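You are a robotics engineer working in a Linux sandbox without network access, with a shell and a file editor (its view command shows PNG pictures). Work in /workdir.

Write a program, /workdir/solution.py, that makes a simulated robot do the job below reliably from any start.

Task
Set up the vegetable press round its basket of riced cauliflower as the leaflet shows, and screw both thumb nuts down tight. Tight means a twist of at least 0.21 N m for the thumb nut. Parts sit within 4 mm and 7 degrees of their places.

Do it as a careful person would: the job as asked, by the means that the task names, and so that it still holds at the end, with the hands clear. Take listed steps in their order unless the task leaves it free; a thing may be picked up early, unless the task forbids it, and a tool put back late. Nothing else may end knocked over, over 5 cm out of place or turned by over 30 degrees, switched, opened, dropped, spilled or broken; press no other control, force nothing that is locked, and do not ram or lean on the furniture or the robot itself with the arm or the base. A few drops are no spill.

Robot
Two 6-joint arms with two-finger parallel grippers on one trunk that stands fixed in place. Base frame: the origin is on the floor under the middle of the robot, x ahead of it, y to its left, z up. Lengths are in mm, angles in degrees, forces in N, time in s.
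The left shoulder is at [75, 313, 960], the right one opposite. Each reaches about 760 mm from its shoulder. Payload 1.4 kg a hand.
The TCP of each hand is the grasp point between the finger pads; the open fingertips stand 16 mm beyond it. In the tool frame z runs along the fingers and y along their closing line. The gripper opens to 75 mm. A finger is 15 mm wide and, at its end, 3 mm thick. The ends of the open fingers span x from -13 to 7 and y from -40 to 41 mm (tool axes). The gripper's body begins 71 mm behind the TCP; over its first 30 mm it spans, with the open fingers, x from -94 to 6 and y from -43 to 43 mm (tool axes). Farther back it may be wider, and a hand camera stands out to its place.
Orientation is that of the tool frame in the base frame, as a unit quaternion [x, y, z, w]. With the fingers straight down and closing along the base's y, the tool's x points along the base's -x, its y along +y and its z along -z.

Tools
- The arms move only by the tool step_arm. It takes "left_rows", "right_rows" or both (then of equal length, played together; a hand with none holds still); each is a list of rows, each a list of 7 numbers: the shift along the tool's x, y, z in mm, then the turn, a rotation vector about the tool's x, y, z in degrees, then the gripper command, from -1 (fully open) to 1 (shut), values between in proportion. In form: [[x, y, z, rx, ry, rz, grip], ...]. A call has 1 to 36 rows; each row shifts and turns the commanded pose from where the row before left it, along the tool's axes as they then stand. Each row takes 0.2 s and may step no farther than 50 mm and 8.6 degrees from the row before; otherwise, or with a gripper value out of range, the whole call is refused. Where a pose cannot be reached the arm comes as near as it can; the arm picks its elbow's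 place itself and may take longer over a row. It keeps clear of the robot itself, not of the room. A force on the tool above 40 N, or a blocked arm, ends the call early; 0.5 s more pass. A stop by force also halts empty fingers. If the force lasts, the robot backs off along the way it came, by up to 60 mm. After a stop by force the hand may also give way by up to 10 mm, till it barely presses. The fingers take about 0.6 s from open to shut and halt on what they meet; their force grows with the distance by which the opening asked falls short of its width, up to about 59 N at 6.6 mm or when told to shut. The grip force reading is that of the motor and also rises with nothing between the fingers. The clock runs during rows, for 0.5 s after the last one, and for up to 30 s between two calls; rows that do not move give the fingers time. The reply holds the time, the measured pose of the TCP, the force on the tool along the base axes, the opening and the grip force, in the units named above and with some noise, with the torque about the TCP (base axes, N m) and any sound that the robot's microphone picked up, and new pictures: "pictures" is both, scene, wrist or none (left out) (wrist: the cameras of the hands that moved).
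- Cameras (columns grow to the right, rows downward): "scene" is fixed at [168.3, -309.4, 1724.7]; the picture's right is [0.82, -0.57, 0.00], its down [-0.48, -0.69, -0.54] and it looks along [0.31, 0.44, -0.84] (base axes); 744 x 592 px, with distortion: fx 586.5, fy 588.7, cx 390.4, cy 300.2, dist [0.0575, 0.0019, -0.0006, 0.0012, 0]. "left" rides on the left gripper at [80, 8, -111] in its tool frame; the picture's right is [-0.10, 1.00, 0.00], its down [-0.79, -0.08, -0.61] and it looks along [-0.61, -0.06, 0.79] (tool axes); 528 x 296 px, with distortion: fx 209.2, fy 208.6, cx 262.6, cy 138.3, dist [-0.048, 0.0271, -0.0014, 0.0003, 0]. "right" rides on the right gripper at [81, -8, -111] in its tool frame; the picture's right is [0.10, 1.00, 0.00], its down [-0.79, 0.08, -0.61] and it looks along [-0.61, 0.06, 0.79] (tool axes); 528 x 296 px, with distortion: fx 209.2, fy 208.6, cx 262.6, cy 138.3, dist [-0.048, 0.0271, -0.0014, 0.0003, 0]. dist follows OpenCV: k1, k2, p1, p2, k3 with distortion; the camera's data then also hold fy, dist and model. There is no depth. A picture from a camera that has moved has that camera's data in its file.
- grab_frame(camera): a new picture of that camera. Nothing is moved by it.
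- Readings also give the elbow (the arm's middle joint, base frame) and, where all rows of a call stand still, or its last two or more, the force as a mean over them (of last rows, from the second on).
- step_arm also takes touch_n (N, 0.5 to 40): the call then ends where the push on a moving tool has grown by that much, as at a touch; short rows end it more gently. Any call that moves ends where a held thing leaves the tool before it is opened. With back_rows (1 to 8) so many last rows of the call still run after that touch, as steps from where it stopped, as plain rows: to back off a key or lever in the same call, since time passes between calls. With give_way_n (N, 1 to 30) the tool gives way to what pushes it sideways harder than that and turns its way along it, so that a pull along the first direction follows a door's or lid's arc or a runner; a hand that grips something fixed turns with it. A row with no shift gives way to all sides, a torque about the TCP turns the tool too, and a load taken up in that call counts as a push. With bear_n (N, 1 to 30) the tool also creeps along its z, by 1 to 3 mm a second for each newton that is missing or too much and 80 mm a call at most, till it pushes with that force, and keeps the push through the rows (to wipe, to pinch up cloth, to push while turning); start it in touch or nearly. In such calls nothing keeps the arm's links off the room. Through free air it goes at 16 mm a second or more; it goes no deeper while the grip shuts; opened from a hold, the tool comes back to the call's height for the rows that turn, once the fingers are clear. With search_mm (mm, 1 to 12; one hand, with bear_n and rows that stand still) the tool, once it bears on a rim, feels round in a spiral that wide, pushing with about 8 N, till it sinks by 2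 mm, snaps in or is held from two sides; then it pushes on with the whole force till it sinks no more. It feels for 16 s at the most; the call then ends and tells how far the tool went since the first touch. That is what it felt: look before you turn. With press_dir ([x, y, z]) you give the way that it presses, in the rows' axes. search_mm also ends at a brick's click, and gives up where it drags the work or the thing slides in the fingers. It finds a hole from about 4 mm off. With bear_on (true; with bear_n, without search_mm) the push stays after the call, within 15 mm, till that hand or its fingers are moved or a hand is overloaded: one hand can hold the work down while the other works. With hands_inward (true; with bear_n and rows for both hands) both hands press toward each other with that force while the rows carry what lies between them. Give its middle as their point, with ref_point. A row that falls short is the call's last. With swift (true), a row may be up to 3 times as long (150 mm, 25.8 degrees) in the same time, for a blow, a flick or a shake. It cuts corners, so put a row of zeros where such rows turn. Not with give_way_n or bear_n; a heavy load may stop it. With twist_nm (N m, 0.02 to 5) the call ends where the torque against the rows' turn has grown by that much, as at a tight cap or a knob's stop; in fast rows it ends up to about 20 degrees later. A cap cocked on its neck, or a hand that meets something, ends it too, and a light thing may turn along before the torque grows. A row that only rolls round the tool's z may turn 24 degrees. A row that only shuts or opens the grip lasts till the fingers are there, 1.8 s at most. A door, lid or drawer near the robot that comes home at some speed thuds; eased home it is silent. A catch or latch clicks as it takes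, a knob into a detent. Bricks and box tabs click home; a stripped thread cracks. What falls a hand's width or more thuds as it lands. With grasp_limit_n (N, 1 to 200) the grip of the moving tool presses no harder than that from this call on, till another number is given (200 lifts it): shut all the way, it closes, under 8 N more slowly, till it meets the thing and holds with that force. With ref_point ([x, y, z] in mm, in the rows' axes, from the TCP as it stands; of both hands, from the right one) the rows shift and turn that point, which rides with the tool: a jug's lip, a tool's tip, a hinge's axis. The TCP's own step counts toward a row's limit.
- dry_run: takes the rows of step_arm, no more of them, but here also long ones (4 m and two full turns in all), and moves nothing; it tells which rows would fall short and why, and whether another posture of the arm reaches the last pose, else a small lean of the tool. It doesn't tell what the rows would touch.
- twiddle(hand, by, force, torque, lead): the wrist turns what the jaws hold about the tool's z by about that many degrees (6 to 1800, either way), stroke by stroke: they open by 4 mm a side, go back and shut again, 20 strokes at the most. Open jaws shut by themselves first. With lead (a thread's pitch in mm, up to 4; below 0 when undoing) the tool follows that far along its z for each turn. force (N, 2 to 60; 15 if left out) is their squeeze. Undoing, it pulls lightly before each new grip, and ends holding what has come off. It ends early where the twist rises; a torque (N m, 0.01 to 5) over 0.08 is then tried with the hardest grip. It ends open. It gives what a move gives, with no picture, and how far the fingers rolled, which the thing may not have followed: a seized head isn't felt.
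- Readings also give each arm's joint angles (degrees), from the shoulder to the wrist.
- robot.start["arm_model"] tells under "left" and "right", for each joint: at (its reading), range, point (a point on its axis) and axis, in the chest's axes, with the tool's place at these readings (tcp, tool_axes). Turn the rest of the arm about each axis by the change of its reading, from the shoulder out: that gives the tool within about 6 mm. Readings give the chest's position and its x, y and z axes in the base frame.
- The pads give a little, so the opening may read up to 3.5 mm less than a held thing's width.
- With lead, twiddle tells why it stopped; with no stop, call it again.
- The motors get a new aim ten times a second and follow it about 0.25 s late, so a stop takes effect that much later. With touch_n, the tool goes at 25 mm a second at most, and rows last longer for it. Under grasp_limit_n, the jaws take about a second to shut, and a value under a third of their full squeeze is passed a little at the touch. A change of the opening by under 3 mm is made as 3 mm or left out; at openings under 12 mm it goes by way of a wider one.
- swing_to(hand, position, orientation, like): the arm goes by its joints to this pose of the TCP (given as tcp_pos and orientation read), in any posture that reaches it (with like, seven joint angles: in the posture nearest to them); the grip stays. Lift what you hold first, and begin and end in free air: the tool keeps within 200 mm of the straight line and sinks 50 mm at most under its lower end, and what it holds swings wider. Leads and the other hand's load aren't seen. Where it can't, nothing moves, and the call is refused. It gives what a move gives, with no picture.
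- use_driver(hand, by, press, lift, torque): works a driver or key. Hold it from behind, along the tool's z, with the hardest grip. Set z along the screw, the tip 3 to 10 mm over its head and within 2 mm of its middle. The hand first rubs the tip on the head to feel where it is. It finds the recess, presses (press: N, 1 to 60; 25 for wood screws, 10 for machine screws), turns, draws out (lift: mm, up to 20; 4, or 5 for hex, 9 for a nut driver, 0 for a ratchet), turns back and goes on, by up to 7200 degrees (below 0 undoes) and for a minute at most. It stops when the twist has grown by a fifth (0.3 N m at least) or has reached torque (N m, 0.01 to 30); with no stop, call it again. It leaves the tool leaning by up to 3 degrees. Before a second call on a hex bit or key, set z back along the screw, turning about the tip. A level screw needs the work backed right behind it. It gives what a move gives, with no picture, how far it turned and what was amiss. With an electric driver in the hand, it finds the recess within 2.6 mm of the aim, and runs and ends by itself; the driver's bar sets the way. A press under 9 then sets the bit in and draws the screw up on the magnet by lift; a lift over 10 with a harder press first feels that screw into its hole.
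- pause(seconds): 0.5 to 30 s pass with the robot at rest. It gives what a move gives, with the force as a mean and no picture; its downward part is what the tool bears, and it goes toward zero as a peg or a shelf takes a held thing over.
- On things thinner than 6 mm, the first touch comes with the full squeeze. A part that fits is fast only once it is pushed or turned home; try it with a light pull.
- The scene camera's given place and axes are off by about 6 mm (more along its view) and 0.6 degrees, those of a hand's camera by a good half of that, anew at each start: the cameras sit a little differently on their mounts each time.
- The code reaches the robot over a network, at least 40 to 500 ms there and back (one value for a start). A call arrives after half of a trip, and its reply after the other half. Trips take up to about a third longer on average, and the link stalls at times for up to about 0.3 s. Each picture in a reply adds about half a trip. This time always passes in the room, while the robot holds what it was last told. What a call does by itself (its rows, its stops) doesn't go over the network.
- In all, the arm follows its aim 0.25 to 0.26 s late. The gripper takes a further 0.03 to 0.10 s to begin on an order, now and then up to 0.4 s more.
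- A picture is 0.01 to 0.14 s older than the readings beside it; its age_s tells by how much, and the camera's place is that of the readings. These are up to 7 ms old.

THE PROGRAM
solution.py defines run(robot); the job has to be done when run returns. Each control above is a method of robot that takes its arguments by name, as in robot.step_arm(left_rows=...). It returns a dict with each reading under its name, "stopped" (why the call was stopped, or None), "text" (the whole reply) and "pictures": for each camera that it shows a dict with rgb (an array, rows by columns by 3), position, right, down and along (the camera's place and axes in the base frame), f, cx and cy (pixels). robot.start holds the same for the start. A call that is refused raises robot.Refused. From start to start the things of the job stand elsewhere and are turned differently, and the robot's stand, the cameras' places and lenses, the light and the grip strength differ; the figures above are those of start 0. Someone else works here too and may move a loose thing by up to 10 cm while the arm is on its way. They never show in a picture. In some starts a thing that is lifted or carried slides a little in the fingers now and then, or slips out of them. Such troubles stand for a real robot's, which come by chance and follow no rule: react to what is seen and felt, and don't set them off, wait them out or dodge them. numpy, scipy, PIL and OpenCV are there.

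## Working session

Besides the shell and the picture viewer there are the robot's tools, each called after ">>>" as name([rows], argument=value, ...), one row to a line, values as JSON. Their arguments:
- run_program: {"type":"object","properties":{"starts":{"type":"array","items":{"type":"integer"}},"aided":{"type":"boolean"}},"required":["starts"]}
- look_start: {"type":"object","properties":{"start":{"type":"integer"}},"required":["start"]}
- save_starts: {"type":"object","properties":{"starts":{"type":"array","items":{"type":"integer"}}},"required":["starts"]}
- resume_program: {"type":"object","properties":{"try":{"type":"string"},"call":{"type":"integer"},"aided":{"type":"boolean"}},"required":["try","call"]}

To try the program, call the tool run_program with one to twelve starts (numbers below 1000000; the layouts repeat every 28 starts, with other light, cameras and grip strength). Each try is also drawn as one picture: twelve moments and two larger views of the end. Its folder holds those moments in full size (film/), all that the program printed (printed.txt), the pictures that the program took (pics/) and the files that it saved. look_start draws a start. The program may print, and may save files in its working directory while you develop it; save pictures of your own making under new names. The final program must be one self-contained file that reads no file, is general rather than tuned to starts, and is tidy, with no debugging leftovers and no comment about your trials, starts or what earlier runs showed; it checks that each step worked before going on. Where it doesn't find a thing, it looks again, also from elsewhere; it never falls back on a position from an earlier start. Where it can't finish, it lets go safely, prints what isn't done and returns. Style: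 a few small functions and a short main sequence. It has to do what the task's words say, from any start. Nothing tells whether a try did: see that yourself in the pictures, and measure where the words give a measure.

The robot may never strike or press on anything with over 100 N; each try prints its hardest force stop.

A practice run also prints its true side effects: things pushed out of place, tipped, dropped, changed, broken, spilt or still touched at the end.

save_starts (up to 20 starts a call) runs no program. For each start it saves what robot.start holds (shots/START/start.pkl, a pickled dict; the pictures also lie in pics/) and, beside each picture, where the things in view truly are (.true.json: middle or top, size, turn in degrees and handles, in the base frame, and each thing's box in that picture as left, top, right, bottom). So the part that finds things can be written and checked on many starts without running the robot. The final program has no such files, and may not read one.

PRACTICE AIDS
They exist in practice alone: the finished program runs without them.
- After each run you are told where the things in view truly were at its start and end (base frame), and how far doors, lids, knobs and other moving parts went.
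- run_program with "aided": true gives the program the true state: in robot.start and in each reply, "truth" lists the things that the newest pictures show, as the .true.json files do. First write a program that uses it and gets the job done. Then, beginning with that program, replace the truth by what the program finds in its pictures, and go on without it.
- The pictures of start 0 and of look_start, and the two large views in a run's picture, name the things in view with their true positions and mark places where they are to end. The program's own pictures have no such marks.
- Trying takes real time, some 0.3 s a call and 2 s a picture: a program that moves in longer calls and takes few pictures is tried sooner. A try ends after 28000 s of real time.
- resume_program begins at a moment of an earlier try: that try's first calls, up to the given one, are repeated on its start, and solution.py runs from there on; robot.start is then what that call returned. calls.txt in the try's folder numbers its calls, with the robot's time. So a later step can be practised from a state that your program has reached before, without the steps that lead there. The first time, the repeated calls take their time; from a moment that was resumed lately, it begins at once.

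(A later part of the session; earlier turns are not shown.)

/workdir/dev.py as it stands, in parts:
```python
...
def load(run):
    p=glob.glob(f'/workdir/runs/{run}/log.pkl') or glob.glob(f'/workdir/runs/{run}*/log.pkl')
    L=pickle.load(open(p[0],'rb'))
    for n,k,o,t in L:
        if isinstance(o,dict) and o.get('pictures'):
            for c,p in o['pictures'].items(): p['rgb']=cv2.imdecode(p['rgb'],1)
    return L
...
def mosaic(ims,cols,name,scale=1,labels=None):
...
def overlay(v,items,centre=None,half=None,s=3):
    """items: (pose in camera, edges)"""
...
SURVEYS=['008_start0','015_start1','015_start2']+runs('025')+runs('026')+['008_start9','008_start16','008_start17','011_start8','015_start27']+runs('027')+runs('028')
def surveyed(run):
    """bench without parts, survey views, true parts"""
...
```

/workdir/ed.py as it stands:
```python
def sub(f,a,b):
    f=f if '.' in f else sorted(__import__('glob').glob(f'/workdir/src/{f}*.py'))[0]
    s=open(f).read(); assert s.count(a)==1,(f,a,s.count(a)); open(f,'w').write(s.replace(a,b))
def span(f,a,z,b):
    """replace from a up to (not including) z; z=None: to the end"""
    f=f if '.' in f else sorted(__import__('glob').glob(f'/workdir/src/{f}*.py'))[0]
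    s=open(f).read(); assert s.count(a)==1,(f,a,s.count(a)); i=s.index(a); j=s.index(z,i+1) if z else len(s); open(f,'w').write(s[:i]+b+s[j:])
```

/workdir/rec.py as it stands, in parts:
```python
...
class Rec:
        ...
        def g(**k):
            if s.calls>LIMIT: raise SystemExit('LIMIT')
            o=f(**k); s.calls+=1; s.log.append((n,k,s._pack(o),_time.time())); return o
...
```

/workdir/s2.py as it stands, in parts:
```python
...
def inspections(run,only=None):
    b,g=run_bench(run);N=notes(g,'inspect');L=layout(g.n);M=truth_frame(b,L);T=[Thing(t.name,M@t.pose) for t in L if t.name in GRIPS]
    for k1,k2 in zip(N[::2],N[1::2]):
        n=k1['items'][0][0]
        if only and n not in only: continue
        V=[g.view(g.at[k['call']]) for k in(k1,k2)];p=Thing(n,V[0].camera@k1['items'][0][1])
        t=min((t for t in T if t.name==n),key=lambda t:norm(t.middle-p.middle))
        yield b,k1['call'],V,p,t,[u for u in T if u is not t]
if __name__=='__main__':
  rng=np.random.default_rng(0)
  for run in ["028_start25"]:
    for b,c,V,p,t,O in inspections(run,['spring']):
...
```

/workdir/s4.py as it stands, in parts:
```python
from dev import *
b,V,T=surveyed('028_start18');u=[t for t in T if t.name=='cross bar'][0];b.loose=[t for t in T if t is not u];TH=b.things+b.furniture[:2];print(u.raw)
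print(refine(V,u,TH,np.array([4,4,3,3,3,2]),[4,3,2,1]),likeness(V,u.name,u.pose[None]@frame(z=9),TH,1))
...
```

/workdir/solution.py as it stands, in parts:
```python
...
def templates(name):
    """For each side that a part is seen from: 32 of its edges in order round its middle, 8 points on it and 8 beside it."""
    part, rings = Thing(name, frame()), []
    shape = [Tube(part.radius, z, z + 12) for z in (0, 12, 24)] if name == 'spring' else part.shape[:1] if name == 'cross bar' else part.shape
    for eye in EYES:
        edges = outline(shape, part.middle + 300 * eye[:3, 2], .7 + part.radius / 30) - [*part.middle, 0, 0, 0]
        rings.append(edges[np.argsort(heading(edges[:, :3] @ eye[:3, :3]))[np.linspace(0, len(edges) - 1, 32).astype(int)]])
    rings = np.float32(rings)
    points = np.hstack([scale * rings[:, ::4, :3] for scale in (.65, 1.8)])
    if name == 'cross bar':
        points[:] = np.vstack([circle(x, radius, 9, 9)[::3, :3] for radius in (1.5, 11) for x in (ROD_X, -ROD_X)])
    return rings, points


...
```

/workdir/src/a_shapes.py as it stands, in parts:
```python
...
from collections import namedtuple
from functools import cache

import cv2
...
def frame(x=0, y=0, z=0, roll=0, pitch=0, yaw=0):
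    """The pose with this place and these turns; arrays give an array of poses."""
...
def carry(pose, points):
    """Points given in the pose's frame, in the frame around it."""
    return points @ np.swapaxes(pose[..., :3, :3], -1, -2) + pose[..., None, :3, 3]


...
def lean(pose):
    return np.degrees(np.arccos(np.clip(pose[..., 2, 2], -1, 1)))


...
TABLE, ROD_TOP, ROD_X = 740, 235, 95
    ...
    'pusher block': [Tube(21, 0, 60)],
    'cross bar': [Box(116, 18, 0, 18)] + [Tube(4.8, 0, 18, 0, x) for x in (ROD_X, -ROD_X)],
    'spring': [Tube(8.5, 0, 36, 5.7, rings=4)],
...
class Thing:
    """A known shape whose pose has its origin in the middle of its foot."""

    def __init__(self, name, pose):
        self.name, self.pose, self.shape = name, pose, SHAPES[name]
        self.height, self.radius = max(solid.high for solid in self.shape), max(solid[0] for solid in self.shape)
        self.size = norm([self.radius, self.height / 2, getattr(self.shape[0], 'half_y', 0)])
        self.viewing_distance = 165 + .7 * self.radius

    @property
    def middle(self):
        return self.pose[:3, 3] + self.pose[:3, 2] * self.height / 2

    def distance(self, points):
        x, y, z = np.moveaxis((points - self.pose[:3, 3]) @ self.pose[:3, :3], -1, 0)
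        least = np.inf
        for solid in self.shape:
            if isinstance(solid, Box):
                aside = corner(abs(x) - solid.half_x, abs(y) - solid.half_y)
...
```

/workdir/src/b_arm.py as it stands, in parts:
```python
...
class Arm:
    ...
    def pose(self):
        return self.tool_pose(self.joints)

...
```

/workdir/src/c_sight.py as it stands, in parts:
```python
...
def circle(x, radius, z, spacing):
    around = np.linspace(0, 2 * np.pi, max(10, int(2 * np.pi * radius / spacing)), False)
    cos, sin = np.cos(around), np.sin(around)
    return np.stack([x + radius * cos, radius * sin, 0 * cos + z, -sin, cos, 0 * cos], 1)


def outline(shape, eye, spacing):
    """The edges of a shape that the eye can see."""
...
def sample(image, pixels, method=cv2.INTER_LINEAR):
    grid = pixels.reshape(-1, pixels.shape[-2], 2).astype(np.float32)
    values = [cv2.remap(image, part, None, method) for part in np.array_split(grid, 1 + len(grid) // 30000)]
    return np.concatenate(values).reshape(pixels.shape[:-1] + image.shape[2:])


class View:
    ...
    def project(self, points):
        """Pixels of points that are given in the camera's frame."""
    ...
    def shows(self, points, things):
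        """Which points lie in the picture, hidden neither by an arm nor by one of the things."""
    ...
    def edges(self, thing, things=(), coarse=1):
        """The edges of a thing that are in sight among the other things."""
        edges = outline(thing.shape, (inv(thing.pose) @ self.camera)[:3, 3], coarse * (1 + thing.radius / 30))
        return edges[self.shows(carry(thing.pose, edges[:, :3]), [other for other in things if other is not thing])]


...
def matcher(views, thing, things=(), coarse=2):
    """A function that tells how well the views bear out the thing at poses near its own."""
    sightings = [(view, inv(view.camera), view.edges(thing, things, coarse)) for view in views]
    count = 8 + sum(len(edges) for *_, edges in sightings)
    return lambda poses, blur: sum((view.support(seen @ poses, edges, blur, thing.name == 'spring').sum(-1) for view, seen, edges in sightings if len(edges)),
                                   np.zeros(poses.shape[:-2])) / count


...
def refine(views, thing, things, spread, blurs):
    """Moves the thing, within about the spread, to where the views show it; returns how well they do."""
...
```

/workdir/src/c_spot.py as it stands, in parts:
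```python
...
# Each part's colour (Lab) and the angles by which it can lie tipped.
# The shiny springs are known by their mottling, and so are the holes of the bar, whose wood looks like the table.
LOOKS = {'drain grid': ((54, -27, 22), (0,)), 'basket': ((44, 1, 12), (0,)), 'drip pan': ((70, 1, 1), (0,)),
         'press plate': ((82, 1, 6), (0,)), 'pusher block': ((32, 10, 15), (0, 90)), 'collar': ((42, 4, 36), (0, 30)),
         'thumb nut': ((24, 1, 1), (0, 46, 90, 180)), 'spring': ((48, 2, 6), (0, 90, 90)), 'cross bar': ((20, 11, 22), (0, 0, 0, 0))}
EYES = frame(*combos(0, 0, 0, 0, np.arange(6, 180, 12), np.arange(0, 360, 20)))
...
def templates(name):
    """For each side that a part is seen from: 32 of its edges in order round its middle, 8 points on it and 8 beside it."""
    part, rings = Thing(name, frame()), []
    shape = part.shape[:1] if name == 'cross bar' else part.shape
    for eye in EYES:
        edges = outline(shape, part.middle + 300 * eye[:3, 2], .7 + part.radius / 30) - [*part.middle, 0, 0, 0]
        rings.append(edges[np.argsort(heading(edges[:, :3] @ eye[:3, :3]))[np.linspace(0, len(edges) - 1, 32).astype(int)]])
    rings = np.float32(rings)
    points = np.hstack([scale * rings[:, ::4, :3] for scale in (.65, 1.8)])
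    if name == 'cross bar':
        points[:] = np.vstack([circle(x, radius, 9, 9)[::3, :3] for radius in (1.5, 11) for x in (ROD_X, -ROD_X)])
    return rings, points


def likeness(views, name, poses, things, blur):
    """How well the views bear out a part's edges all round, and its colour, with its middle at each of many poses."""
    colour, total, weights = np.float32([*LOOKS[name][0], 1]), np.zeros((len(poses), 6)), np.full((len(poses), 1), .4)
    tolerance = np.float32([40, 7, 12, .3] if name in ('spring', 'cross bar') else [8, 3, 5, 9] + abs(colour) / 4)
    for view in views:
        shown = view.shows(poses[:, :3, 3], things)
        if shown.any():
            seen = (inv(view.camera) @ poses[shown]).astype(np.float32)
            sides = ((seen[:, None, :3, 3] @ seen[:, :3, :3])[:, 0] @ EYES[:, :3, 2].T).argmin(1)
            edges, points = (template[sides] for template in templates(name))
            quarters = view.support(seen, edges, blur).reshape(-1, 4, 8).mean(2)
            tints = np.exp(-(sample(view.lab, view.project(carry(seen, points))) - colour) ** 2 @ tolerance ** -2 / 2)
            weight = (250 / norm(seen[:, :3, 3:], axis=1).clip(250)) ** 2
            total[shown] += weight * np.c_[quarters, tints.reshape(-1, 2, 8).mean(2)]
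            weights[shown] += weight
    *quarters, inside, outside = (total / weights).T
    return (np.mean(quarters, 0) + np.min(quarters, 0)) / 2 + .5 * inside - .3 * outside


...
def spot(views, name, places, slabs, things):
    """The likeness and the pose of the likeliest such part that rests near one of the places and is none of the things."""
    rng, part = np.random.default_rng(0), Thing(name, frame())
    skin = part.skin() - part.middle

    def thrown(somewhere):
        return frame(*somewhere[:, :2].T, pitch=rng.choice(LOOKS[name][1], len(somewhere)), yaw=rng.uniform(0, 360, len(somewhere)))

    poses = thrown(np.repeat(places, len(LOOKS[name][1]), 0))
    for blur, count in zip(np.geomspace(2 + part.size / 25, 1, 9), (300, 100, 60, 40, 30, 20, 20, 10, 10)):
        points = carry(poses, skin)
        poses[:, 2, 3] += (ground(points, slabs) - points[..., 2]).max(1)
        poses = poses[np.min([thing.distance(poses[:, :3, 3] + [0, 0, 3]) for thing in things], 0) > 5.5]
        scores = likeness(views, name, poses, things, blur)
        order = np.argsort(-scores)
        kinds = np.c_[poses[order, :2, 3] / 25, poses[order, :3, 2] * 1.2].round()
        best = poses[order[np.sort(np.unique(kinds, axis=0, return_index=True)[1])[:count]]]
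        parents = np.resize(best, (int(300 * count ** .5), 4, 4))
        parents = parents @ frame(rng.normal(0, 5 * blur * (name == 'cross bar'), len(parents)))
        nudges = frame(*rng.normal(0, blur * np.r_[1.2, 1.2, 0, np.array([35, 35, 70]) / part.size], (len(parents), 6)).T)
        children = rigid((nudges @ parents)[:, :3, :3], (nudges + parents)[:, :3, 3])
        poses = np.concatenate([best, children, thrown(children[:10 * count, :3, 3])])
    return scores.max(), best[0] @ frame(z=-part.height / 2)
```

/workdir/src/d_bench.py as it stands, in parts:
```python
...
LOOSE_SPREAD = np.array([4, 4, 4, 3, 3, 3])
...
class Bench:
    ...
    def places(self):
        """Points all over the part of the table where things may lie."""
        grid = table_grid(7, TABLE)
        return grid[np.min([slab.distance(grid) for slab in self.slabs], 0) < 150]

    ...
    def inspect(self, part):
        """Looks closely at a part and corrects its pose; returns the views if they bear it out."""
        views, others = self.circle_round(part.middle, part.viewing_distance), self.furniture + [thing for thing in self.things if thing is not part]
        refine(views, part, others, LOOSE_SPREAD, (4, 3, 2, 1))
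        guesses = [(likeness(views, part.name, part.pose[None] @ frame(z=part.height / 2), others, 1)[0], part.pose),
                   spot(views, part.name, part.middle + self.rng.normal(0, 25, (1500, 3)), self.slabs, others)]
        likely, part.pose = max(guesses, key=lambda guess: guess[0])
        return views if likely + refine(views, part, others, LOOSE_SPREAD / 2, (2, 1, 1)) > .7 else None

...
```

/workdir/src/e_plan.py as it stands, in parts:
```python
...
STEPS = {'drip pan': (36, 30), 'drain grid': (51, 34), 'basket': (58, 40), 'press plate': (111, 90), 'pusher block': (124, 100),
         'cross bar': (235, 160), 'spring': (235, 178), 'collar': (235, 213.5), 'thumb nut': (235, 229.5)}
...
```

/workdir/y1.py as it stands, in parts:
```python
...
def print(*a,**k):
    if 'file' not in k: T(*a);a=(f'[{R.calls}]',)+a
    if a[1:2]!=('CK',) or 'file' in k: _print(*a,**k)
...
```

View /workdir/v/a.png

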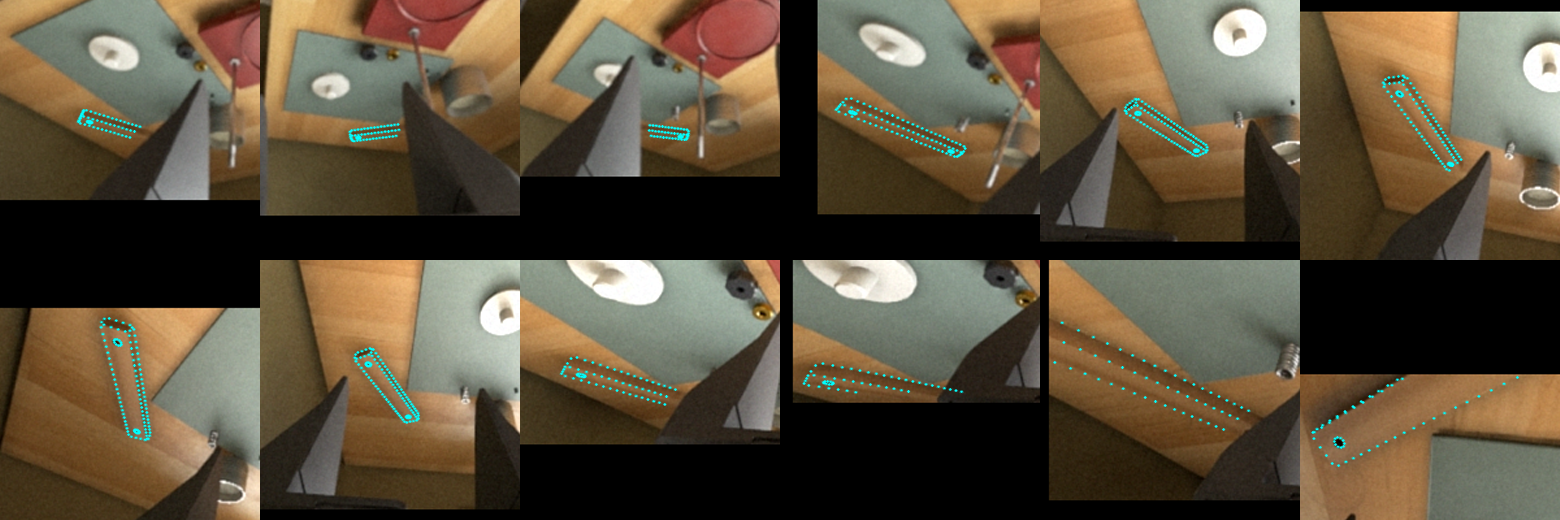

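```bash
cd /workdir && cat > s5.py <<'EOF'
from dev import *
def pitmap(v,k=15):
    light=cv2.GaussianBlur(v.lab[...,0],(0,0),.7)
    lines=[np.ones((1,k)),np.ones((k,1)),np.eye(k-4),np.eye(k-4)[::-1]]
    rim=np.min([cv2.morphologyEx(light,cv2.MORPH_CLOSE,np.uint8(l)) for l in lines],0)
    wood=cv2.blur(v.lab[...,1:3],(15,15))
    return np.tanh(4*(rim-light)/(rim+10))**2*((wood[...,0]>0)&(wood[...,1]>10)&(wood[...,1]>wood[...,0]))
def pitted(V,pts,TH):
    tot=np.zeros(len(pts));w=np.full(len(pts),.3)
    for v in V:
        s=v.shows(pts,TH);q=carry(inv(v.camera),pts[s])
        if s.any():
            wt=(250/norm(q,axis=1).clip(250))**2;tot[s]+=wt*sample(v.pits,v.project(q[:,None]))[:,0];w[s]+=wt
    return tot/w
if __name__=='__main__':
  for run in SURVEYS[::-1][int(sys.argv[1])::2]:
    b,V,T=surveyed(run);u=[t for t in T if t.name=='cross bar'][0];b.loose=[t for t in T if t is not u];TH=b.things+b.furniture[:2]
    for v in V: v.pits=cv2.dilate(pitmap(v),np.ones((3,3)))
    u=max((refine(V,w:=Thing(u.name,u.pose@frame(pitch=p)),TH,np.array([4,4,3,3,3,2]),[4,3,2,1]),i,w) for i,p in enumerate((0,-2*lean(u.pose))))[2]
    H=carry(u.pose,np.array([[95,0,18],[-95,0,18.]]));t0=time.time();rng=np.random.default_rng(0)
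    P=np.repeat(b.places,8,0);P=P+rng.uniform([-4,-4,16],[4,4,30],P.shape);P=P[np.min([t.distance(P) for t in TH],0)>6];s=pitted(V,P,TH)
    d=cdist(P,H);far=d.min(1)>15;o=np.argsort(-s*far)[:3000];D=abs(cdist(P[o],P[o])-190)<6
    print(run[9:],pitted(V,H,TH),'near',np.array([s[d[:,k]<8].max(initial=0) for k in(0,1)]),'false',s[far].max().round(2),P[o[0]].round(),'pair',(np.minimum(s[o],s[o][:,None])*D).max().round(2),len(P),round(time.time()-t0),flush=True)
EOF
python3 s5.py 0 > o0.txt & python3 s5.py 1 > o1.txt; wait; cat o0.txt o1.txt
```

```text
25 [0.75 0.02] near [0.75 0.  ] false 0.66 [ 415. -389.  764.] pair 0.36 93803 2
18 [0.56 0.63] near [0.54 0.63] false 0.54 [457. 292. 761.] pair 0.43 95947 2
6 [0.81 0.68] near [0.81 0.68] false 0.61 [135. 406. 767.] pair 0.32 91609 2
2 [0.56 0.82] near [0.56 0.81] false 0.47 [ 291. -359.  756.] pair 0.36 95757 2
27 [0.64 0.8 ] near [0.64 0.82] false 0.57 [167. 403. 759.] pair 0.29 93915 2
17 [0.48 0.77] near [0.48 0.77] false 0.53 [487. 246. 756.] pair 0.39 97748 2
9 [0.53 0.51] near [0.5  0.51] false 0.46 [625. 172. 770.] pair 0.29 94985 2
165 [0.76 0.79] near [0.77 0.79] false 0.55 [292. -80. 764.] pair 0.38 93698 1
163 [0.84 0.76] near [0.82 0.75] false 0.44 [222. 358. 760.] pair 0.34 97310 2
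161 [0.79 0.67] near [0.79 0.68] false 0.46 [635. 299. 769.] pair 0.36 97138 1
159 [0.72 0.65] near [0.72 0.63] false 0.53 [414. 234. 760.] pair 0.35 97493 2
155 [0.71 0.84] near [0.71 0.84] false 0.73 [542.  -9. 756.] pair 0.33 93229 1
153 [0.6  0.53] near [0.61 0.53] false 0.61 [ 251. -122.  765.] pair 0.3 96586 1
151 [0.77 0.77] near [0.76 0.76] false 0.65 [198. 435. 756.] pair 0.24 95391 1
147 [0.83 0.75] near [0.81 0.75] false 0.58 [204. 377. 768.] pair 0.41 94371 1
144 [0.34 0.72] near [0.4  0.73] false 0.54 [386. 223. 763.] pair 0.35 97871 2
2 [0.48 0.84] near [0.45 0.82] false 0.46 [455. 200. 765.] pair 0.41 95793 2
0 [0.38 0.55] near [0.41 0.53] false 0.46 [715. 336. 761.] pair 0.31 96561 2
24 [0.29 0.8 ] near [0.   0.81] false 0.64 [ 230. -285.  768.] pair 0.4 95841 2
15 [0.84 0.88] near [0.84 0.85] false 0.42 [315.  25. 766.] pair 0.24 93050 2
4 [0.61 0.86] near [0.61 0.86] false 0.59 [ 411. -107.  764.] pair 0.3 97942 2
1 [0.74 0.88] near [0.75 0.88] false 0.52 [ 370. -418.  768.] pair 0.37 91390 2
8 [0.59 0.71] near [0.72 0.7 ] false 0.41 [ 426. -105.  765.] pair 0.35 96280 2
16 [0.   0.65] near [0.  0.6] false 0.41 [ 659. -253.  769.] pair 0.36 82390 2
173 [0.8  0.74] near [0.8  0.75] false 0.54 [ 277. -198.  763.] pair 0.23 88252 1
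164 [0.  0.6] near [0.   0.59] false 0.59 [358.  32. 758.] pair 0.4 95951 2
162 [0.8  0.73] near [0.77 0.68] false 0.55 [137. 471. 764.] pair 0.34 91477 1
160 [0.64 0.73] near [0.64 0.73] false 0.68 [325. -52. 759.] pair 0.51 93114 1
158 [0.46 0.65] near [0.44 0.64] false 0.62 [475. 289. 763.] pair 0.38 96214 1
154 [0.54 0.84] near [0.54 0.83] false 0.4 [ 450. -283.  759.] pair 0.28 96982 1
152 [0.44 0.69] near [0.44 0.72] false 0.62 [190. 379. 770.] pair 0.29 89326 1
150 [0.76 0.8 ] near [0.85 0.77] false 0.56 [ 179. -233.  767.] pair 0.55 90356 2
146 [0.59 0.44] near [0.59 0.44] false 0.69 [159. 361. 763.] pair 0.29 91631 1
143 [0.42 0.83] near [0.42 0.8 ] false 0.44 [196. 445. 770.] pair 0.42 97705 2
1 [0.67 0.84] near [0.66 0.84] false 0.56 [ 385. -232.  757.] pair 0.4 91378 2
```

```bash
cd /workdir && python3 - <<'EOF'
from ed import *
sub('a',"from functools import cache\n","from functools import cache, cached_property\n")
sub('c_si','''    @property
    def camera(self):''','''    @cached_property
    def pits(self):
        """How plainly each pixel belongs to a small dark hole in wood."""
        light, (a, b) = cv2.GaussianBlur(self.lab[..., 0], (0, 0), .7), cv2.split(cv2.blur(self.lab[..., 1:3], (15, 15)))
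        strokes = np.ones((1, 15)), np.ones((15, 1)), np.eye(11), np.eye(11)[::-1]
        rim = np.min([cv2.morphologyEx(light, cv2.MORPH_CLOSE, np.uint8(stroke)) for stroke in strokes], 0)
        return cv2.dilate(np.tanh(4 * (rim - light) / (rim + 10)) ** 2 * ((a > 0) & (b > 10) & (b > a)), np.ones((3, 3)))

    @property
    def camera(self):''')
sub('c_sp',"# The shiny springs are known by their mottling, and so are the holes of the bar, whose wood looks like the table.","# The shiny springs are known by their mottling, and the bar, whose wood looks like the table, by its holes.")
sub('c_sp',"'cross bar': ((20, 11, 22), (0, 0, 0, 0))","'cross bar': ((60, 12, 32), (0,))")
sub('c_sp','''    points = np.hstack([scale * rings[:, ::4, :3] for scale in (.65, 1.8)])
    if name == 'cross bar':
        points[:] = np.vstack([circle(x, radius, 9, 9)[::3, :3] for radius in (1.5, 11) for x in (ROD_X, -ROD_X)])
    return rings, points
''','''    return rings, np.hstack([scale * rings[:, ::4, :3] for scale in (.65, 1.8)])


def pitted(views, points, things):
    """How plainly the views show a hole at each point; a point that none of them shows stays doubtful."""
    total, weights = np.full(len(points), .06), np.full(len(points), .3)
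    for view in views:
        shown = view.shows(points, things)
        if shown.any():
            seen = carry(inv(view.camera), points[shown])
            weight = (250 / norm(seen, axis=1).clip(250)) ** 2
            total[shown] += weight * sample(view.pits, view.project(seen[:, None]))[:, 0]
            weights[shown] += weight
    return total / weights
''')
sub('c_sp',"if name in ('spring', 'cross bar') else","if name == 'spring' else")
sub('c_sp',"    return (np.mean(quarters, 0) + np.min(quarters, 0)) / 2 + .5 * inside - .3 * outside\n",
'''    scores = (np.mean(quarters, 0) + np.min(quarters, 0)) / 2 + .5 * inside - .3 * outside
    if name == 'cross bar':
        holes = [pitted(views, (poses @ [x, 0, 9, 1])[:, :3], things) for x in (ROD_X, -ROD_X)]
        scores = .4 * scores + .3 * (np.mean(holes, 0) + np.min(holes, 0))
    return scores
''')
sub('c_sp','''    poses = thrown(np.repeat(places, len(LOOKS[name][1]), 0))
    for blur, count in zip(np.geomspace(2 + part.size / 25, 1, 9)''','''    if name == 'cross bar':
        holes = np.repeat(places * [1, 1, 0], 8, 0) + rng.uniform([-4, -4, TABLE + 16], [4, 4, TABLE + 30], (8 * len(places), 3))
        poses = thrown(np.repeat(holes[np.argsort(-pitted(views, holes, things))[:200]], 150, 0)) @ frame(ROD_X)
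    else:
        poses = thrown(np.repeat(places, len(LOOKS[name][1]), 0))
    for blur, count in zip(np.geomspace(2 + min(part.size, 70) / 25, 1, 9)''')
sub('c_sp',"        parents = parents @ frame(rng.normal(0, 5 * blur * (name == 'cross bar'), len(parents)))\n","")
sub('d',"self.rng.normal(0, 25, (1500, 3))","self.rng.normal(0, 15 + .7 * part.radius, (2000, 3))")
sub('a',"165 + .7 * self.radius","165 + self.radius ** 2 / 100")
EOF
cat > d6.py <<'EOF'
from dev import *
n=sys.argv[2]
for run in SURVEYS[int(sys.argv[1])::2]:
    b,V,T=surveyed(run);t0=time.time();u=[t for t in T if t.name==n][0];b.loose=[t for t in T if t is not u];TH=b.things+b.furniture[:2]
    w=Thing(n,u.pose);best=max((refine(V,w2:=Thing(n,u.pose@frame(pitch=p)),TH,np.array([4,4,3,3,3,2]),[4,3,2,1]),i,w2) for i,p in enumerate((0,-2*lean(u.pose))))[2]
    mid=best.pose@frame(z=u.height/2);ts=likeness(V,n,mid[None],TH,1)[0]
    H=np.array([sample(v.lab,v.project(carry(inv(v.camera)@mid,templates(n)[1][:1,:8])))[0] for v in V if v.shows(carry(mid,templates(n)[1][0,:8]),TH).all()]).reshape(-1,4)
    t0=time.time();sc,P=spot(V,n,b.places,b.slabs,TH);t1=time.time()-t0
    far=b.places[best.distance(b.places)>30];f,_=spot(V,n,far,b.slabs,TH+[best])
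    print(run[9:],f'true {ts:.2f} found {sc:.2f} e {norm(Thing(n,P).middle-u.middle):.0f} false {f:.2f}',len(H)//8,np.median(H,0).round() if len(H) else '',round(t1),flush=True)
EOF
python3 d6.py 0 'cross bar' > o0.txt & python3 d6.py 1 'cross bar' > o1.txt; wait; cat o0.txt o1.txt
```

```text
0 true 0.45 found 0.47 e 2 false 0.27 7 [44. 12. 29.  0.] 11
2 true 0.53 found 0.54 e 1 false 0.30 4 [48. 13. 29.  0.] 8
144 true 0.48 found 0.53 e 4 false 0.31 4 [49. 13. 30.  0.] 9
147 true 0.71 found 0.71 e 1 false 0.34 4 [63. 12. 32.  0.] 8
151 true 0.69 found 0.69 e 2 false 0.32 6 [63. 11. 35.  0.] 8
153 true 0.47 found 0.48 e 2 false 0.25 4 [41. 13. 27.  0.] 9
155 true 0.72 found 0.76 e 1 false 0.30 6 [70. 10. 37.  0.] 9
159 true 0.63 found 0.63 e 1 false 0.32 5 [43. 12. 27.  0.] 9
161 true 0.62 found 0.62 e 1 false 0.36 6 [37. 12. 25.  0.] 8
163 true 0.70 found 0.71 e 1 false 0.28 8 [74. 12. 36.  0.] 9
165 true 0.68 found 0.67 e 2 false 0.32 5 [37. 11. 25.  0.] 8
9 true 0.51 found 0.51 e 2 false 0.26 7 [55. 10. 26.  0.] 9
17 true 0.55 found 0.54 e 2 false 0.37 7 [51. 16. 32.  0.] 11
27 true 0.68 found 0.68 e 2 false 0.28 7 [67.  8. 30.  0.] 8
2 true 0.62 found 0.59 e 2 false 0.28 5 [47. 13. 29.  0.] 8
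6 true 0.60 found 0.60 e 2 false 0.38 5 [37. 11. 25.  0.] 7
18 true 0.49 found 0.49 e 2 false 0.24 6 [44. 11. 27.  0.] 9
25 true 0.24 found 0.57 e 4 false 0.28 4 [26. 10. 20.  0.] 8
1 true 0.71 found 0.69 e 4 false 0.30 9 [51. 13. 30.  0.] 9
143 true 0.61 found 0.61 e 1 false 0.30 6 [57. 13. 30.  0.] 8
146 true 0.45 found 0.45 e 2 false 0.26 7 [40. 11. 26.  0.] 8
150 true 0.75 found 0.78 e 3 false 0.42 4 [51. 12. 27.  0.] 7
152 true 0.51 found 0.52 e 0 false 0.29 3 [71.  9. 38.  0.] 8
154 true 0.54 found 0.53 e 1 false 0.31 7 [41. 10. 23.  0.] 7
158 true 0.45 found 0.46 e 3 false 0.31 5 [50. 15. 29.  0.] 9
160 true 0.62 found 0.62 e 2 false 0.26 5 [43. 11. 25.  0.] 9
162 true 0.72 found 0.72 e 0 false 0.31 7 [52. 12. 28.  0.] 8
164 true 0.30 found 0.41 e 4 false 0.30 2 [48. 11. 26.  0.] 9
173 true 0.77 found 0.77 e 1 false 0.26 3 [59. 16. 35.  0.] 8
16 true 0.18 found 0.30 e 26 false 0.24 1 [38.  9. 19.  0.] 10
8 true 0.53 found 0.59 e 3 false 0.29 6 [35. 10. 21.  0.] 8
1 true 0.73 found 0.74 e 2 false 0.38 7 [52. 13. 30.  0.] 9
4 true 0.63 found 0.64 e 3 false 0.27 5 [50. 14. 28.  0.] 10
15 true 0.86 found 0.86 e 1 false 0.28 9 [58.  9. 30.  0.] 9
24 true 0.50 found 0.72 e 2 false 0.32 3 [50. 14. 31.  0.] 9
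```

```bash
cd /workdir && python3 - <<'EOF'
from ed import *
sub('a',"165 + self.radius ** 2 / 100","170 + self.radius ** 2 / 120")
sub('c_sp',"(60, 12, 32)","(52, 12, 29)")
EOF
cat > s6.py <<'EOF'
from s2 import *
R=[]
for run in sys.argv[2:]:
    k=0
    for b,c,V,p,t,O in inspections(run):
        if run=='028_start25' and c>900: break
        if run=='028_start18' and c>900: break
        others=b.furniture+b.slabs+[o for o in O if o.name==p.name or list(STEPS).index(o.name)>list(STEPS).index(p.name) or c<110]
        refine(V,p,others,LOOSE_SPREAD,(4,3,2,1))
        l,p.pose=max([(likeness(V,p.name,p.pose[None]@frame(z=p.height/2),others,1)[0],p.pose),spot(V,p.name,p.middle+b.rng.normal(0,15+.7*p.radius,(2000,3)),b.slabs,others)],key=lambda g:g[0])
        m=refine(V,p,others,LOOSE_SPREAD/2,(2,1,1));mid=p.pose[None]@frame(z=p.height/2)
        R.append((p.name,norm(t.middle-p.middle),run[9:],c,l,m,sorted(likeness([v],p.name,mid,others,1.5)[0] for v in V),sorted(matcher([v],p,others)(p.pose,1) for v in V)))
pickle.dump(R,open(f'v/insp{sys.argv[1]}.pkl','wb'))
EOF
python3 s6.py 0 028_start25 028_start24 027_start1 027_start2 & python3 s6.py 1 028_start18 028_start15 027_start4 027_start6; wait
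cat > s7.py <<'EOF'
import pickle,numpy as np
np.set_printoptions(precision=2,suppress=True)
R=sum((pickle.load(open(f'v/insp{k}.pkl','rb')) for k in(0,1)),[])
for n in sorted({r[0] for r in R}):
    T=sorted([r for r in R if r[0]==n and r[1]<12],key=lambda r:r[4]+r[5]);F=sorted([r for r in R if r[0]==n and r[1]>=12],key=lambda r:-r[4]-r[5])
    print(n,len(T),len(F))
    for r in T[:3]+F[:9]: print('   ',f'e{r[1]:.0f}',*r[2:4],f'l{r[4]:.2f} m{r[5]:.2f}',np.array(r[6]),np.array(r[7]))
EOF
python3 s7.py
```

```text
basket 14 1
    e1 25 66 l0.43 m0.38 [0.33 0.41] [0.36 0.39]
    e3 25 243 l0.47 m0.35 [0.28 0.35] [0.27 0.42]
    e1 24 213 l0.58 m0.48 [0.53 0.59] [0.39 0.56]
    e31 4 284 l0.51 m0.48 [0.   0.46] [0.35 0.59]
collar 17 0
    e5 18 66 l0.52 m0.42 [0.33 0.44] [0.35 0.44]
    e2 4 829 l0.51 m0.46 [0.33 0.55] [0.35 0.52]
    e1 15 554 l0.50 m0.53 [0.38 0.49] [0.41 0.57]
cross bar 13 31
    e2 24 105 l0.57 m0.50 [0.3  0.45] [0.36 0.69]
    e5 25 112 l0.66 m0.41 [0.39 0.57] [0.26 0.56]
    e1 24 358 l0.44 m0.64 [0.35 0.41] [0.58 0.65]
    e155 15 366 l0.80 m0.74 [0.46 0.69] [0.67 0.74]
    e155 24 380 l0.78 m0.71 [0.46 0.64] [0.63 0.71]
    e139 25 421 l0.74 m0.68 [0.41 0.66] [0.63 0.66]
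    e189 15 391 l0.63 m0.66 [0.31 0.6 ] [0.62 0.64]
    e642 18 558 l0.30 m0.50 [0.19 0.2 ] [0.46 0.49]
    e297 6 137 l0.28 m0.51 [0.2  0.22] [0.4  0.57]
    e792 18 711 l0.31 m0.38 [0.13 0.24] [0.06 0.79]
    e815 18 540 l0.32 m0.35 [0.05 0.27] [0.1  0.57]
    e306 6 131 l0.28 m0.39 [0.15 0.27] [0.29 0.45]
drain grid 8 1
    e2 25 190 l0.71 m0.62 [0.59 0.63] [0.59 0.63]
    e2 6 198 l0.73 m0.70 [0.6  0.71] [0.65 0.71]
    e3 24 163 l0.79 m0.71 [0.68 0.73] [0.68 0.69]
    e59 6 230 l0.62 m0.70 [0.   0.63] [0.66 0.68]
drip pan 9 2
    e2 25 119 l0.43 m0.40 [0.31 0.46] [0.3  0.49]
    e1 2 93 l0.44 m0.43 [0.   0.47] [0.42 0.43]
    e4 25 73 l0.49 m0.41 [0.42 0.45] [0.34 0.47]
    e94 1 95 l0.56 m0.51 [0.  0.6] [0.46 0.53]
    e96 1 85 l0.40 m0.51 [0.22 0.53] [0.5 0.5]
press plate 8 3
    e2 18 356 l0.63 m0.53 [0.54 0.66] [0.45 0.57]
    e8 4 351 l0.69 m0.60 [0.54 0.68] [0.53 0.61]
    e1 2 271 l0.75 m0.55 [0.65 0.68] [0.5  0.56]
    e76 6 410 l0.85 m0.56 [0.51 0.78] [0.53 0.56]
    e75 6 431 l0.81 m0.61 [0.59 0.8 ] [0.57 0.6 ]
    e72 6 384 l0.66 m0.56 [0.   0.68] [0.   0.56]
pusher block 9 0
    e2 6 502 l0.72 m0.52 [0.48 0.63] [0.43 0.55]
    e2 25 347 l0.72 m0.53 [0.58 0.63] [0.46 0.55]
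    e2 24 66 l0.79 m0.48 [0.5  0.69] [0.33 0.59]
spring 34 20
    e11 25 651 l0.38 m0.15 [0.25 0.26] [0.07 0.22]
    e2 25 854 l0.42 m0.17 [0.   0.35] [-0.22  0.32]
    e5 25 99 l0.41 m0.30 [0.37 0.38] [0.25 0.32]
    e308 25 794 l0.28 m0.14 [0.   0.19] [0.   0.14]
    e104 25 663 l0.27 m0.14 [0.16 0.24] [0.13 0.14]
    e309 25 806 l0.28 m0.09 [0.   0.23] [-0.21  0.23]
    e182 18 100 l0.30 m0.04 [0.   0.33] [-0.18  0.17]
    e95 25 783 l0.29 m0.03 [0.   0.31] [0.   0.03]
    e285 25 574 l0.24 m0.09 [0.   0.19] [0.   0.09]
    e190 25 725 l0.28 m0.03 [0.   0.24] [-0.17  0.09]
    e248 25 898 l0.27 m-0.03 [0.01 0.23] [-0.1   0.02]
    e124 25 657 l0.21 m0.01 [0.02 0.34] [-0.15  0.18]
thumb nut 10 10
    e1 24 78 l0.42 m0.22 [0.23 0.45] [0.16 0.28]
    e1 24 817 l0.42 m0.27 [0.36 0.39] [0.22 0.3 ]
    e3 25 85 l0.45 m0.31 [0.37 0.38] [0.23 0.35]
    e12 4 901 l0.72 m0.49 [0.58 0.62] [0.44 0.49]
    e187 24 770 l0.45 m0.52 [0.   0.44] [-0.01  0.55]
    e144 24 764 l0.46 m0.46 [0.37 0.41] [0.41 0.48]
    e271 18 86 l0.45 m0.46 [0.   0.45] [0.12 0.55]
    e73 24 84 l0.42 m0.48 [0.   0.41] [0.01 0.53]
    e145 24 782 l0.42 m0.44 [0.   0.42] [0.11 0.55]
    e218 24 806 l0.44 m0.39 [0.   0.44] [0.01 0.44]
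    e234 24 794 l0.44 m0.27 [0.14 0.55] [0.   0.56]
    e147 24 753 l0.45 m0.25 [0.   0.42] [0.09 0.29]
```

```bash
cd /workdir && cat > s8.py <<'EOF'
from s2 import *
ims=[];labs=[]
for run,C in (('028_start24',(78,84,753,764,770,782,817)),('028_start25',(85,)),('028_start18',(86,))):
    for b,c,V,p,t,O in inspections(run):
        if c not in C: continue
        others=b.furniture+b.slabs+[o for o in O if o.name==p.name or c<110]
        refine(V,p,others,LOOSE_SPREAD,(4,3,2,1))
        l,p.pose=max([(likeness(V,p.name,p.pose[None]@frame(z=p.height/2),others,1)[0],p.pose),spot(V,p.name,p.middle+b.rng.normal(0,15+.7*p.radius,(2000,3)),b.slabs,others)],key=lambda g:g[0])
        m=refine(V,p,others,LOOSE_SPREAD/2,(2,1,1));print(c,p.middle.round(),lean(p.pose).round(),round(l,2),round(m,2))
        for v in V:
            px=v.project(carry(inv(v.camera),p.middle[None]))[0];ims.append(overlay(v,[(inv(v.camera)@p.pose,outline(p.shape,(inv(p.pose)@v.camera)[:3,3],4))],px,65,2));labs.append(c)
mosaic(ims,6,'a',1,labs)
EOF
python3 s8.py
```

```text
78 [353.  73. 775.] 92.0 0.44 0.19
84 [304.  12. 754.] 49.0 0.42 0.48
753 [247. -59. 763.] 83.0 0.45 0.5
764 [253. -43. 760.] 68.0 0.47 0.4
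770 [ 241. -186.  763.] 70.0 0.45 0.47
782 [263. -63. 762.] 46.0 0.42 0.44
817 [377.  23. 756.] 92.0 0.46 0.25
85 [387. 227. 757.] 48.0 0.44 0.32
86 [575. 488. 765.] 100.0 0.46 0.45
```

View /workdir/v/a.png

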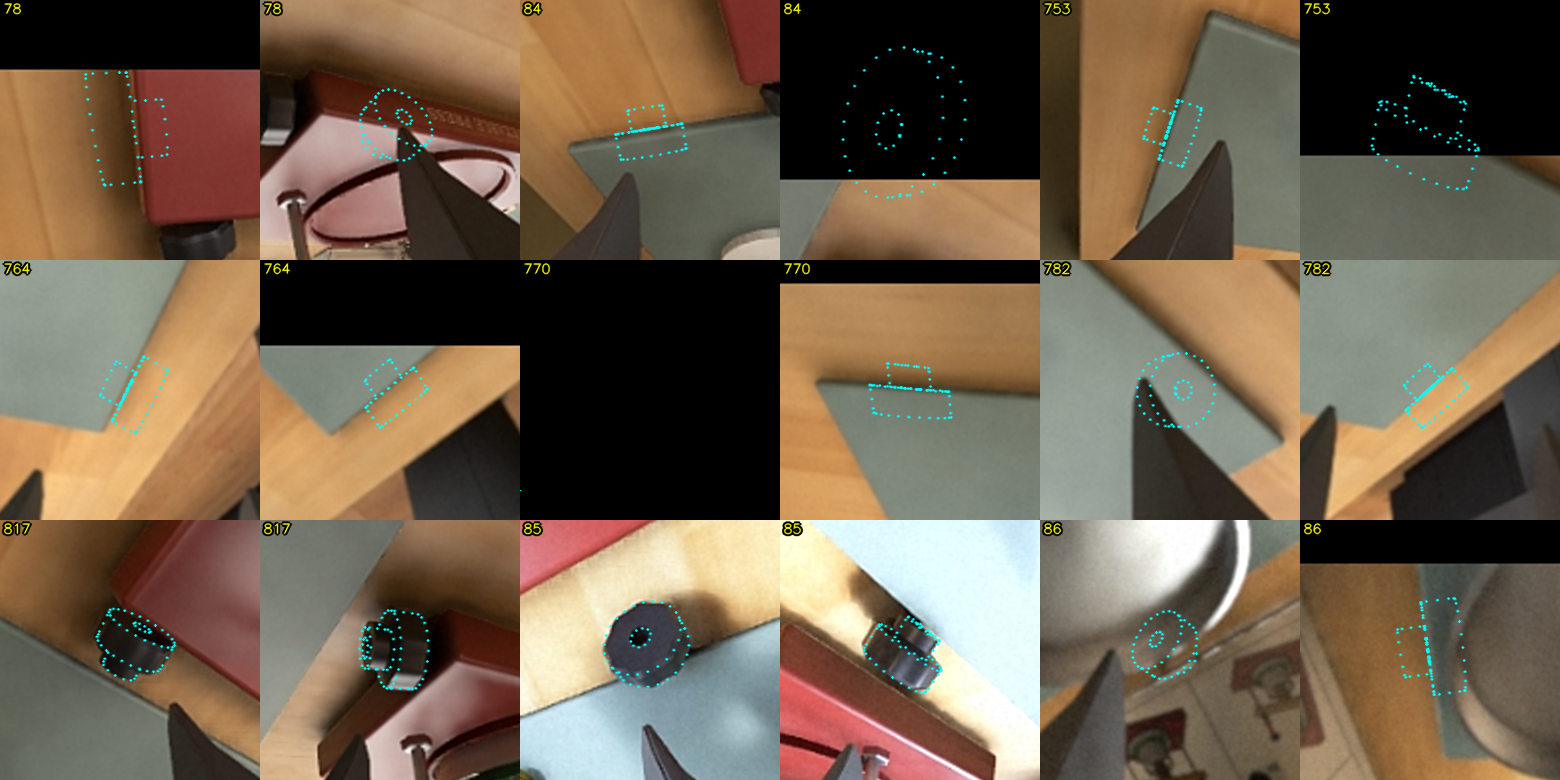

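```bash
cd /workdir && python3 - <<'EOF'
from ed import *
sub('c_sp',"        rings.append(edges[np.argsort(","        edges = edges[np.unique((edges[:, :3] @ eye[:3, :2] * 12 / part.size).round(), axis=0, return_index=True)[1]]\n        rings.append(edges[np.argsort(")
sub('c_sp',"    scores = (np.mean(quarters, 0) + np.min(quarters, 0)) / 2 + .5 * inside - .3 * outside\n","    scores = (np.mean(quarters, 0) + np.min(quarters, 0)) * np.minimum(.25 + inside, .5) + .5 * inside - .3 * outside\n")
EOF
python3 s6.py 0 028_start25 028_start24 027_start1 027_start2 & python3 s6.py 1 028_start18 028_start15 027_start4 027_start6; wait; sed -i 's/key=lambda r:r\[4\]+r\[5\]/key=lambda r:r[4]/;s/-r\[4\]-r\[5\]/-r[4]/;s/F\[:9\]/[f for f in F if f[4]<.6][:4]/' s7.py; python3 s7.py
```

```text
basket 14 1
    e3 25 243 l0.40 m0.35 [0.24 0.42] [0.26 0.42]
    e1 25 66 l0.40 m0.39 [0.25 0.39] [0.37 0.39]
    e1 2 213 l0.53 m0.50 [0.47 0.51] [0.45 0.52]
    e31 4 284 l0.40 m0.48 [0.   0.34] [0.35 0.59]
collar 17 0
    e1 15 554 l0.45 m0.53 [0.26 0.28] [0.41 0.57]
    e5 18 66 l0.50 m0.43 [0.44 0.44] [0.34 0.46]
    e3 4 829 l0.51 m0.42 [0.19 0.48] [0.36 0.43]
cross bar 13 31
    e1 24 358 l0.44 m0.64 [0.34 0.42] [0.58 0.65]
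    e2 24 105 l0.55 m0.52 [0.27 0.46] [0.34 0.73]
    e2 6 86 l0.57 m0.52 [0.38 0.51] [0.41 0.62]
    e879 18 530 l0.42 m0.14 [0.19 0.41] [0.09 0.15]
    e350 18 156 l0.36 m-0.05 [0.11 0.12] [-0.07 -0.04]
    e596 18 574 l0.36 m0.14 [0.12 0.37] [0.11 0.16]
    e644 18 540 l0.35 m0.23 [0.12 0.19] [0.   0.23]
drain grid 8 1
    e2 25 190 l0.71 m0.63 [0.56 0.65] [0.6  0.64]
    e1 18 247 l0.74 m0.72 [0.63 0.64] [0.69 0.73]
    e2 6 198 l0.75 m0.70 [0.63 0.74] [0.65 0.71]
    e60 6 230 l0.57 m0.74 [0.   0.58] [0.72 0.73]
drip pan 9 2
    e1 2 93 l0.40 m0.43 [0.   0.41] [0.41 0.43]
    e2 25 119 l0.42 m0.40 [0.3  0.49] [0.29 0.49]
    e1 2 103 l0.51 m0.50 [0.   0.48] [0.47 0.5 ]
    e94 1 95 l0.47 m0.51 [0.   0.48] [0.47 0.54]
    e96 1 85 l0.37 m0.52 [0.21 0.4 ] [0.5  0.51]
press plate 8 3
    e8 4 351 l0.65 m0.60 [0.45 0.64] [0.53 0.62]
    e1 2 271 l0.68 m0.55 [0.55 0.72] [0.51 0.56]
    e2 25 290 l0.70 m0.62 [0.56 0.69] [0.59 0.6 ]
pusher block 9 0
    e2 4 417 l0.69 m0.61 [0.57 0.69] [0.55 0.61]
    e2 25 347 l0.69 m0.54 [0.58 0.61] [0.47 0.57]
    e2 6 502 l0.69 m0.53 [0.53 0.65] [0.46 0.56]
spring 34 20
    e6 25 651 l0.38 m0.25 [0.25 0.35] [0.2  0.26]
    e9 25 854 l0.41 m0.15 [0.   0.38] [-0.15  0.32]
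    e4 25 822 l0.42 m0.36 [0.36 0.44] [0.34 0.35]
    e34 25 663 l0.36 m0.01 [0.   0.15] [0.01 0.05]
    e248 25 898 l0.29 m0.04 [0. 0.] [-0.    0.05]
    e26 25 619 l0.27 m0.12 [0.   0.25] [0.07 0.2 ]
    e291 25 794 l0.26 m0.04 [0.   0.11] [0.   0.04]
thumb nut 10 10
    e2 24 78 l0.40 m0.26 [0.3  0.32] [0.24 0.26]
    e1 24 817 l0.40 m0.27 [0.35 0.35] [0.24 0.27]
    e5 25 85 l0.46 m0.31 [0.39 0.42] [0.23 0.39]
    e242 24 794 l0.36 m0.26 [0.16 0.33] [0.02 0.62]
    e211 24 764 l0.35 m0.26 [0.09 0.3 ] [0.06 0.44]
    e13 24 84 l0.35 m0.22 [0.09 0.3 ] [0.09 0.32]
    e273 18 80 l0.34 m0.13 [0.  0.3] [0.01 0.17]
```

```bash
cd /workdir && for r in 027_start1 027_start2 027_start4 027_start6 028_start15 028_start18 028_start24 028_start25; do echo $r; grep -B3 -E "slipped" runs/$r/trace.txt | grep -v refine| sed 's/  */ /g' | cut -c1-170; done
```

```text
027_start1
027_start2
027_start4
027_start6
[196] width 3.2 [-0.4 0. -0.7]
[197] ! ['heard: thud', 'stopped in row 10 (left hand): the held thing left the tool; the commanded pose is now the measured one']
[197] Trying again: the drain grid has slipped out of the fingers.
--
[329] width 21.1 [-0.6 0. -0.6]
[330] ! ['stopped in row 5 (right hand): the held thing left the tool; the commanded pose is now the measured one']
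[330] Trying again: the press plate has slipped out of the fingers.
--
[337] take press plate left tilt 25 [ 293. -120. 765.] 2
[353] ! ['stopped in row 4 (left hand): the held thing left the tool; the commanded pose is now the measured one']
[353] Trying again: the press plate has slipped out of the fingers.
028_start15
[328] width 35.5 [-0.2 0. -0.1]
[329] ! ['stopped in row 4 (left hand): the held thing left the tool; the commanded pose is now the measured one']
[329] Trying again: the cross bar has slipped out of the fingers.
028_start18
028_start24
028_start25
```

```bash
cd /workdir && for r in 028_start15 028_start24; do echo $r; grep stroke runs/$r/trace.txt | sed 's/  */ /g;s/0\././g' | cut -c1-200; done
```

```text
028_start15
[648] stroke left 5 235 False .00 .06
[653] stroke left 5 235 False -.03 -.03
[657] stroke left 5 235 False -.10 .05
[663] stroke left 5 235 False -.05 .06
[668] stroke left 5 235 False .00 .06
[673] stroke left 5 235 False -.03 .02
[677] stroke left 5 235 False -.01 -.01
[682] stroke left 5 200 False -.06 .09
[690] stroke left 5 260 False .05 .05
[695] stroke left 5 260 False .03 .10
[700] stroke left 5 260 False .04 .01
[704] stroke left 5 260 False .02 -.01
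[708] stroke left 5 260 False -.04 .05
[713] stroke left 5 260 False -.02 .07
[717] stroke left 5 260 False .02 .08
[722] stroke left 5 25 False .05 .04
[775] stroke left 5 235 False -.01 -.03 .02 .03 .08 .07 .09 .04 .04 .03 .08 .05 .07 .07 -.03 .06 .04 .06 .05 .02 .00 .06 .09 .01 .07 .09 .02 .02 .05 .01 .05 .06 .02 .03 .05 .04 .05 .05 .07 .01 .10 .06
[824] stroke left 5 235 False -.04 .09 .04 .03 .10 .07 .05 .05 .07 .04 .04 .05 .05 .08 .09 .05 .09 .05 .07 .12 .11 .10 .03 .07 .08 .06 .04 .10 .06 .13 .10 .08 .11 .02 .14 .03 .09 .12 .09 .07 .10 .08 .
[866] stroke left 5 200 True -.05 .10 .06 .05 .11 .08 .09 .14 .08 .13 .13 .11 .15 .09 .10 .09 .14 .10 .11 .18 .13 .08 .17 .16 .15 .19 .21 .15 .16 .21 .18 .17 .12 .17 .20 .25 .47 .37 .08 .53
[924] stroke left 10 270 False -.02 .06 .16 .02 .02 .08 .09 .05 .02 .13 .03 .11 .08 .05 .14 -.03 .03 .13 .10 .07 .07 .16 .12 .05 .11 .09 .13 .11 .11 .06 .11 .14 .12 .09 .11 .09 .16 .13 .04 .11 .15 .11
[950] stroke left 10 110 True .08 .11 .21 .18 .19 .13 .17 .17 .15 .17 .15 .15 .14 .17 .16 .16 .17 .15 .19 .17 .15 .91
028_start24
[752] stroke left 25 160 False .05 .04
[756] stroke left 25 160 False .03 .03
[763] stroke left 25 160 False -.04 .05
[769] stroke left 25 160 False -.01 .05
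[774] stroke left 25 160 False .01 .06
[780] stroke left 25 160 False -.01 .05
[785] stroke left 25 160 False .04 .06
[789] stroke left 25 160 False -.03 .02
[793] stroke left 25 160 False .02 .05
[798] stroke left 25 160 False .00 .02
[805] stroke left 25 160 False .04 .06
[811] stroke left 25 105 False -.03 .03
[820] stroke left 35 145 False .00 .08
[825] stroke left 35 145 False -.03 .05
[829] stroke left 35 145 False .00 .03
[834] stroke left 35 145 False -.01 .05
[841] stroke left 35 145 False .01 .06
[850] stroke left 35 145 False .01 .07
[858] stroke left 35 145 False .01 .09
[866] stroke left 35 145 False -.01 .03
[874] stroke left 35 145 False -.05 .08
[880] stroke left 35 145 False .00 .02
[885] stroke left 35 145 False -.03 .07
[889] stroke left 35 145 False -.06 .04
[895] stroke left 35 130 False .01 .07
[934] stroke left 20 160 False -.01 .05 .05 .08 .04 .03 .04 .07 .08 .07 .07 .05 .00 .08 .09 .03 .11 .09 .05 .05 .06 .04 .07 .08 .06 .09 .07 .02 .04 -.01 .05 .01
[971] stroke left 20 160 False .02 .03 .06 .04 .05 .05 .06 .05 .05 .02 .07 .07 .06 .07 .04 .07 .06 .05 .07 .07 .07 .08 .09 .07 .05 .09 .04 .02 .07 .07 .12 .07
[1006] stroke left 20 160 False -.02 .03 .07 .02 .08 .07 .07 .09 .01 .06 .08 .10 .09 .09 .06 .12 .10 .09 .08 .10 .08 .13 .07 .06 .10 .08 .10 .10 .08 .11 .04 .08
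[1044] stroke left 20 155 True .04 .11 .14 .14 .09 .09 .11 .11 .13 .15 .08 .13 .19 .14 .11 .15 .12 .11 .10 .14 .09 .12 .13 .17 .10 .16 .15 .12 .18 .11 .79
[1080] stroke left 35 150 False -.01 .04 .16 .14 .06 .10 .09 .10 .10 .14 .08 .10 .13 .10 .11 .16 .12 .16 .17 .10 .17 .15 .17 .15 .09 .06 .14 .16 .09 .11
[1114] stroke left 35 150 False .10 .14 .18 .11 .19 .15 .16 .14 .14 .13 .12 .15 .12 .13 .22 .10 .11 .16 .10 .14 .13 .15 .25 .16 .19 .18 .14 .13 .13 .21
[1134] stroke left 35 85 True .05 .14 .13 .10 .14 .13 .20 .13 .14 .23 .14 .13 .15 .17 .22 .19 1.10
```

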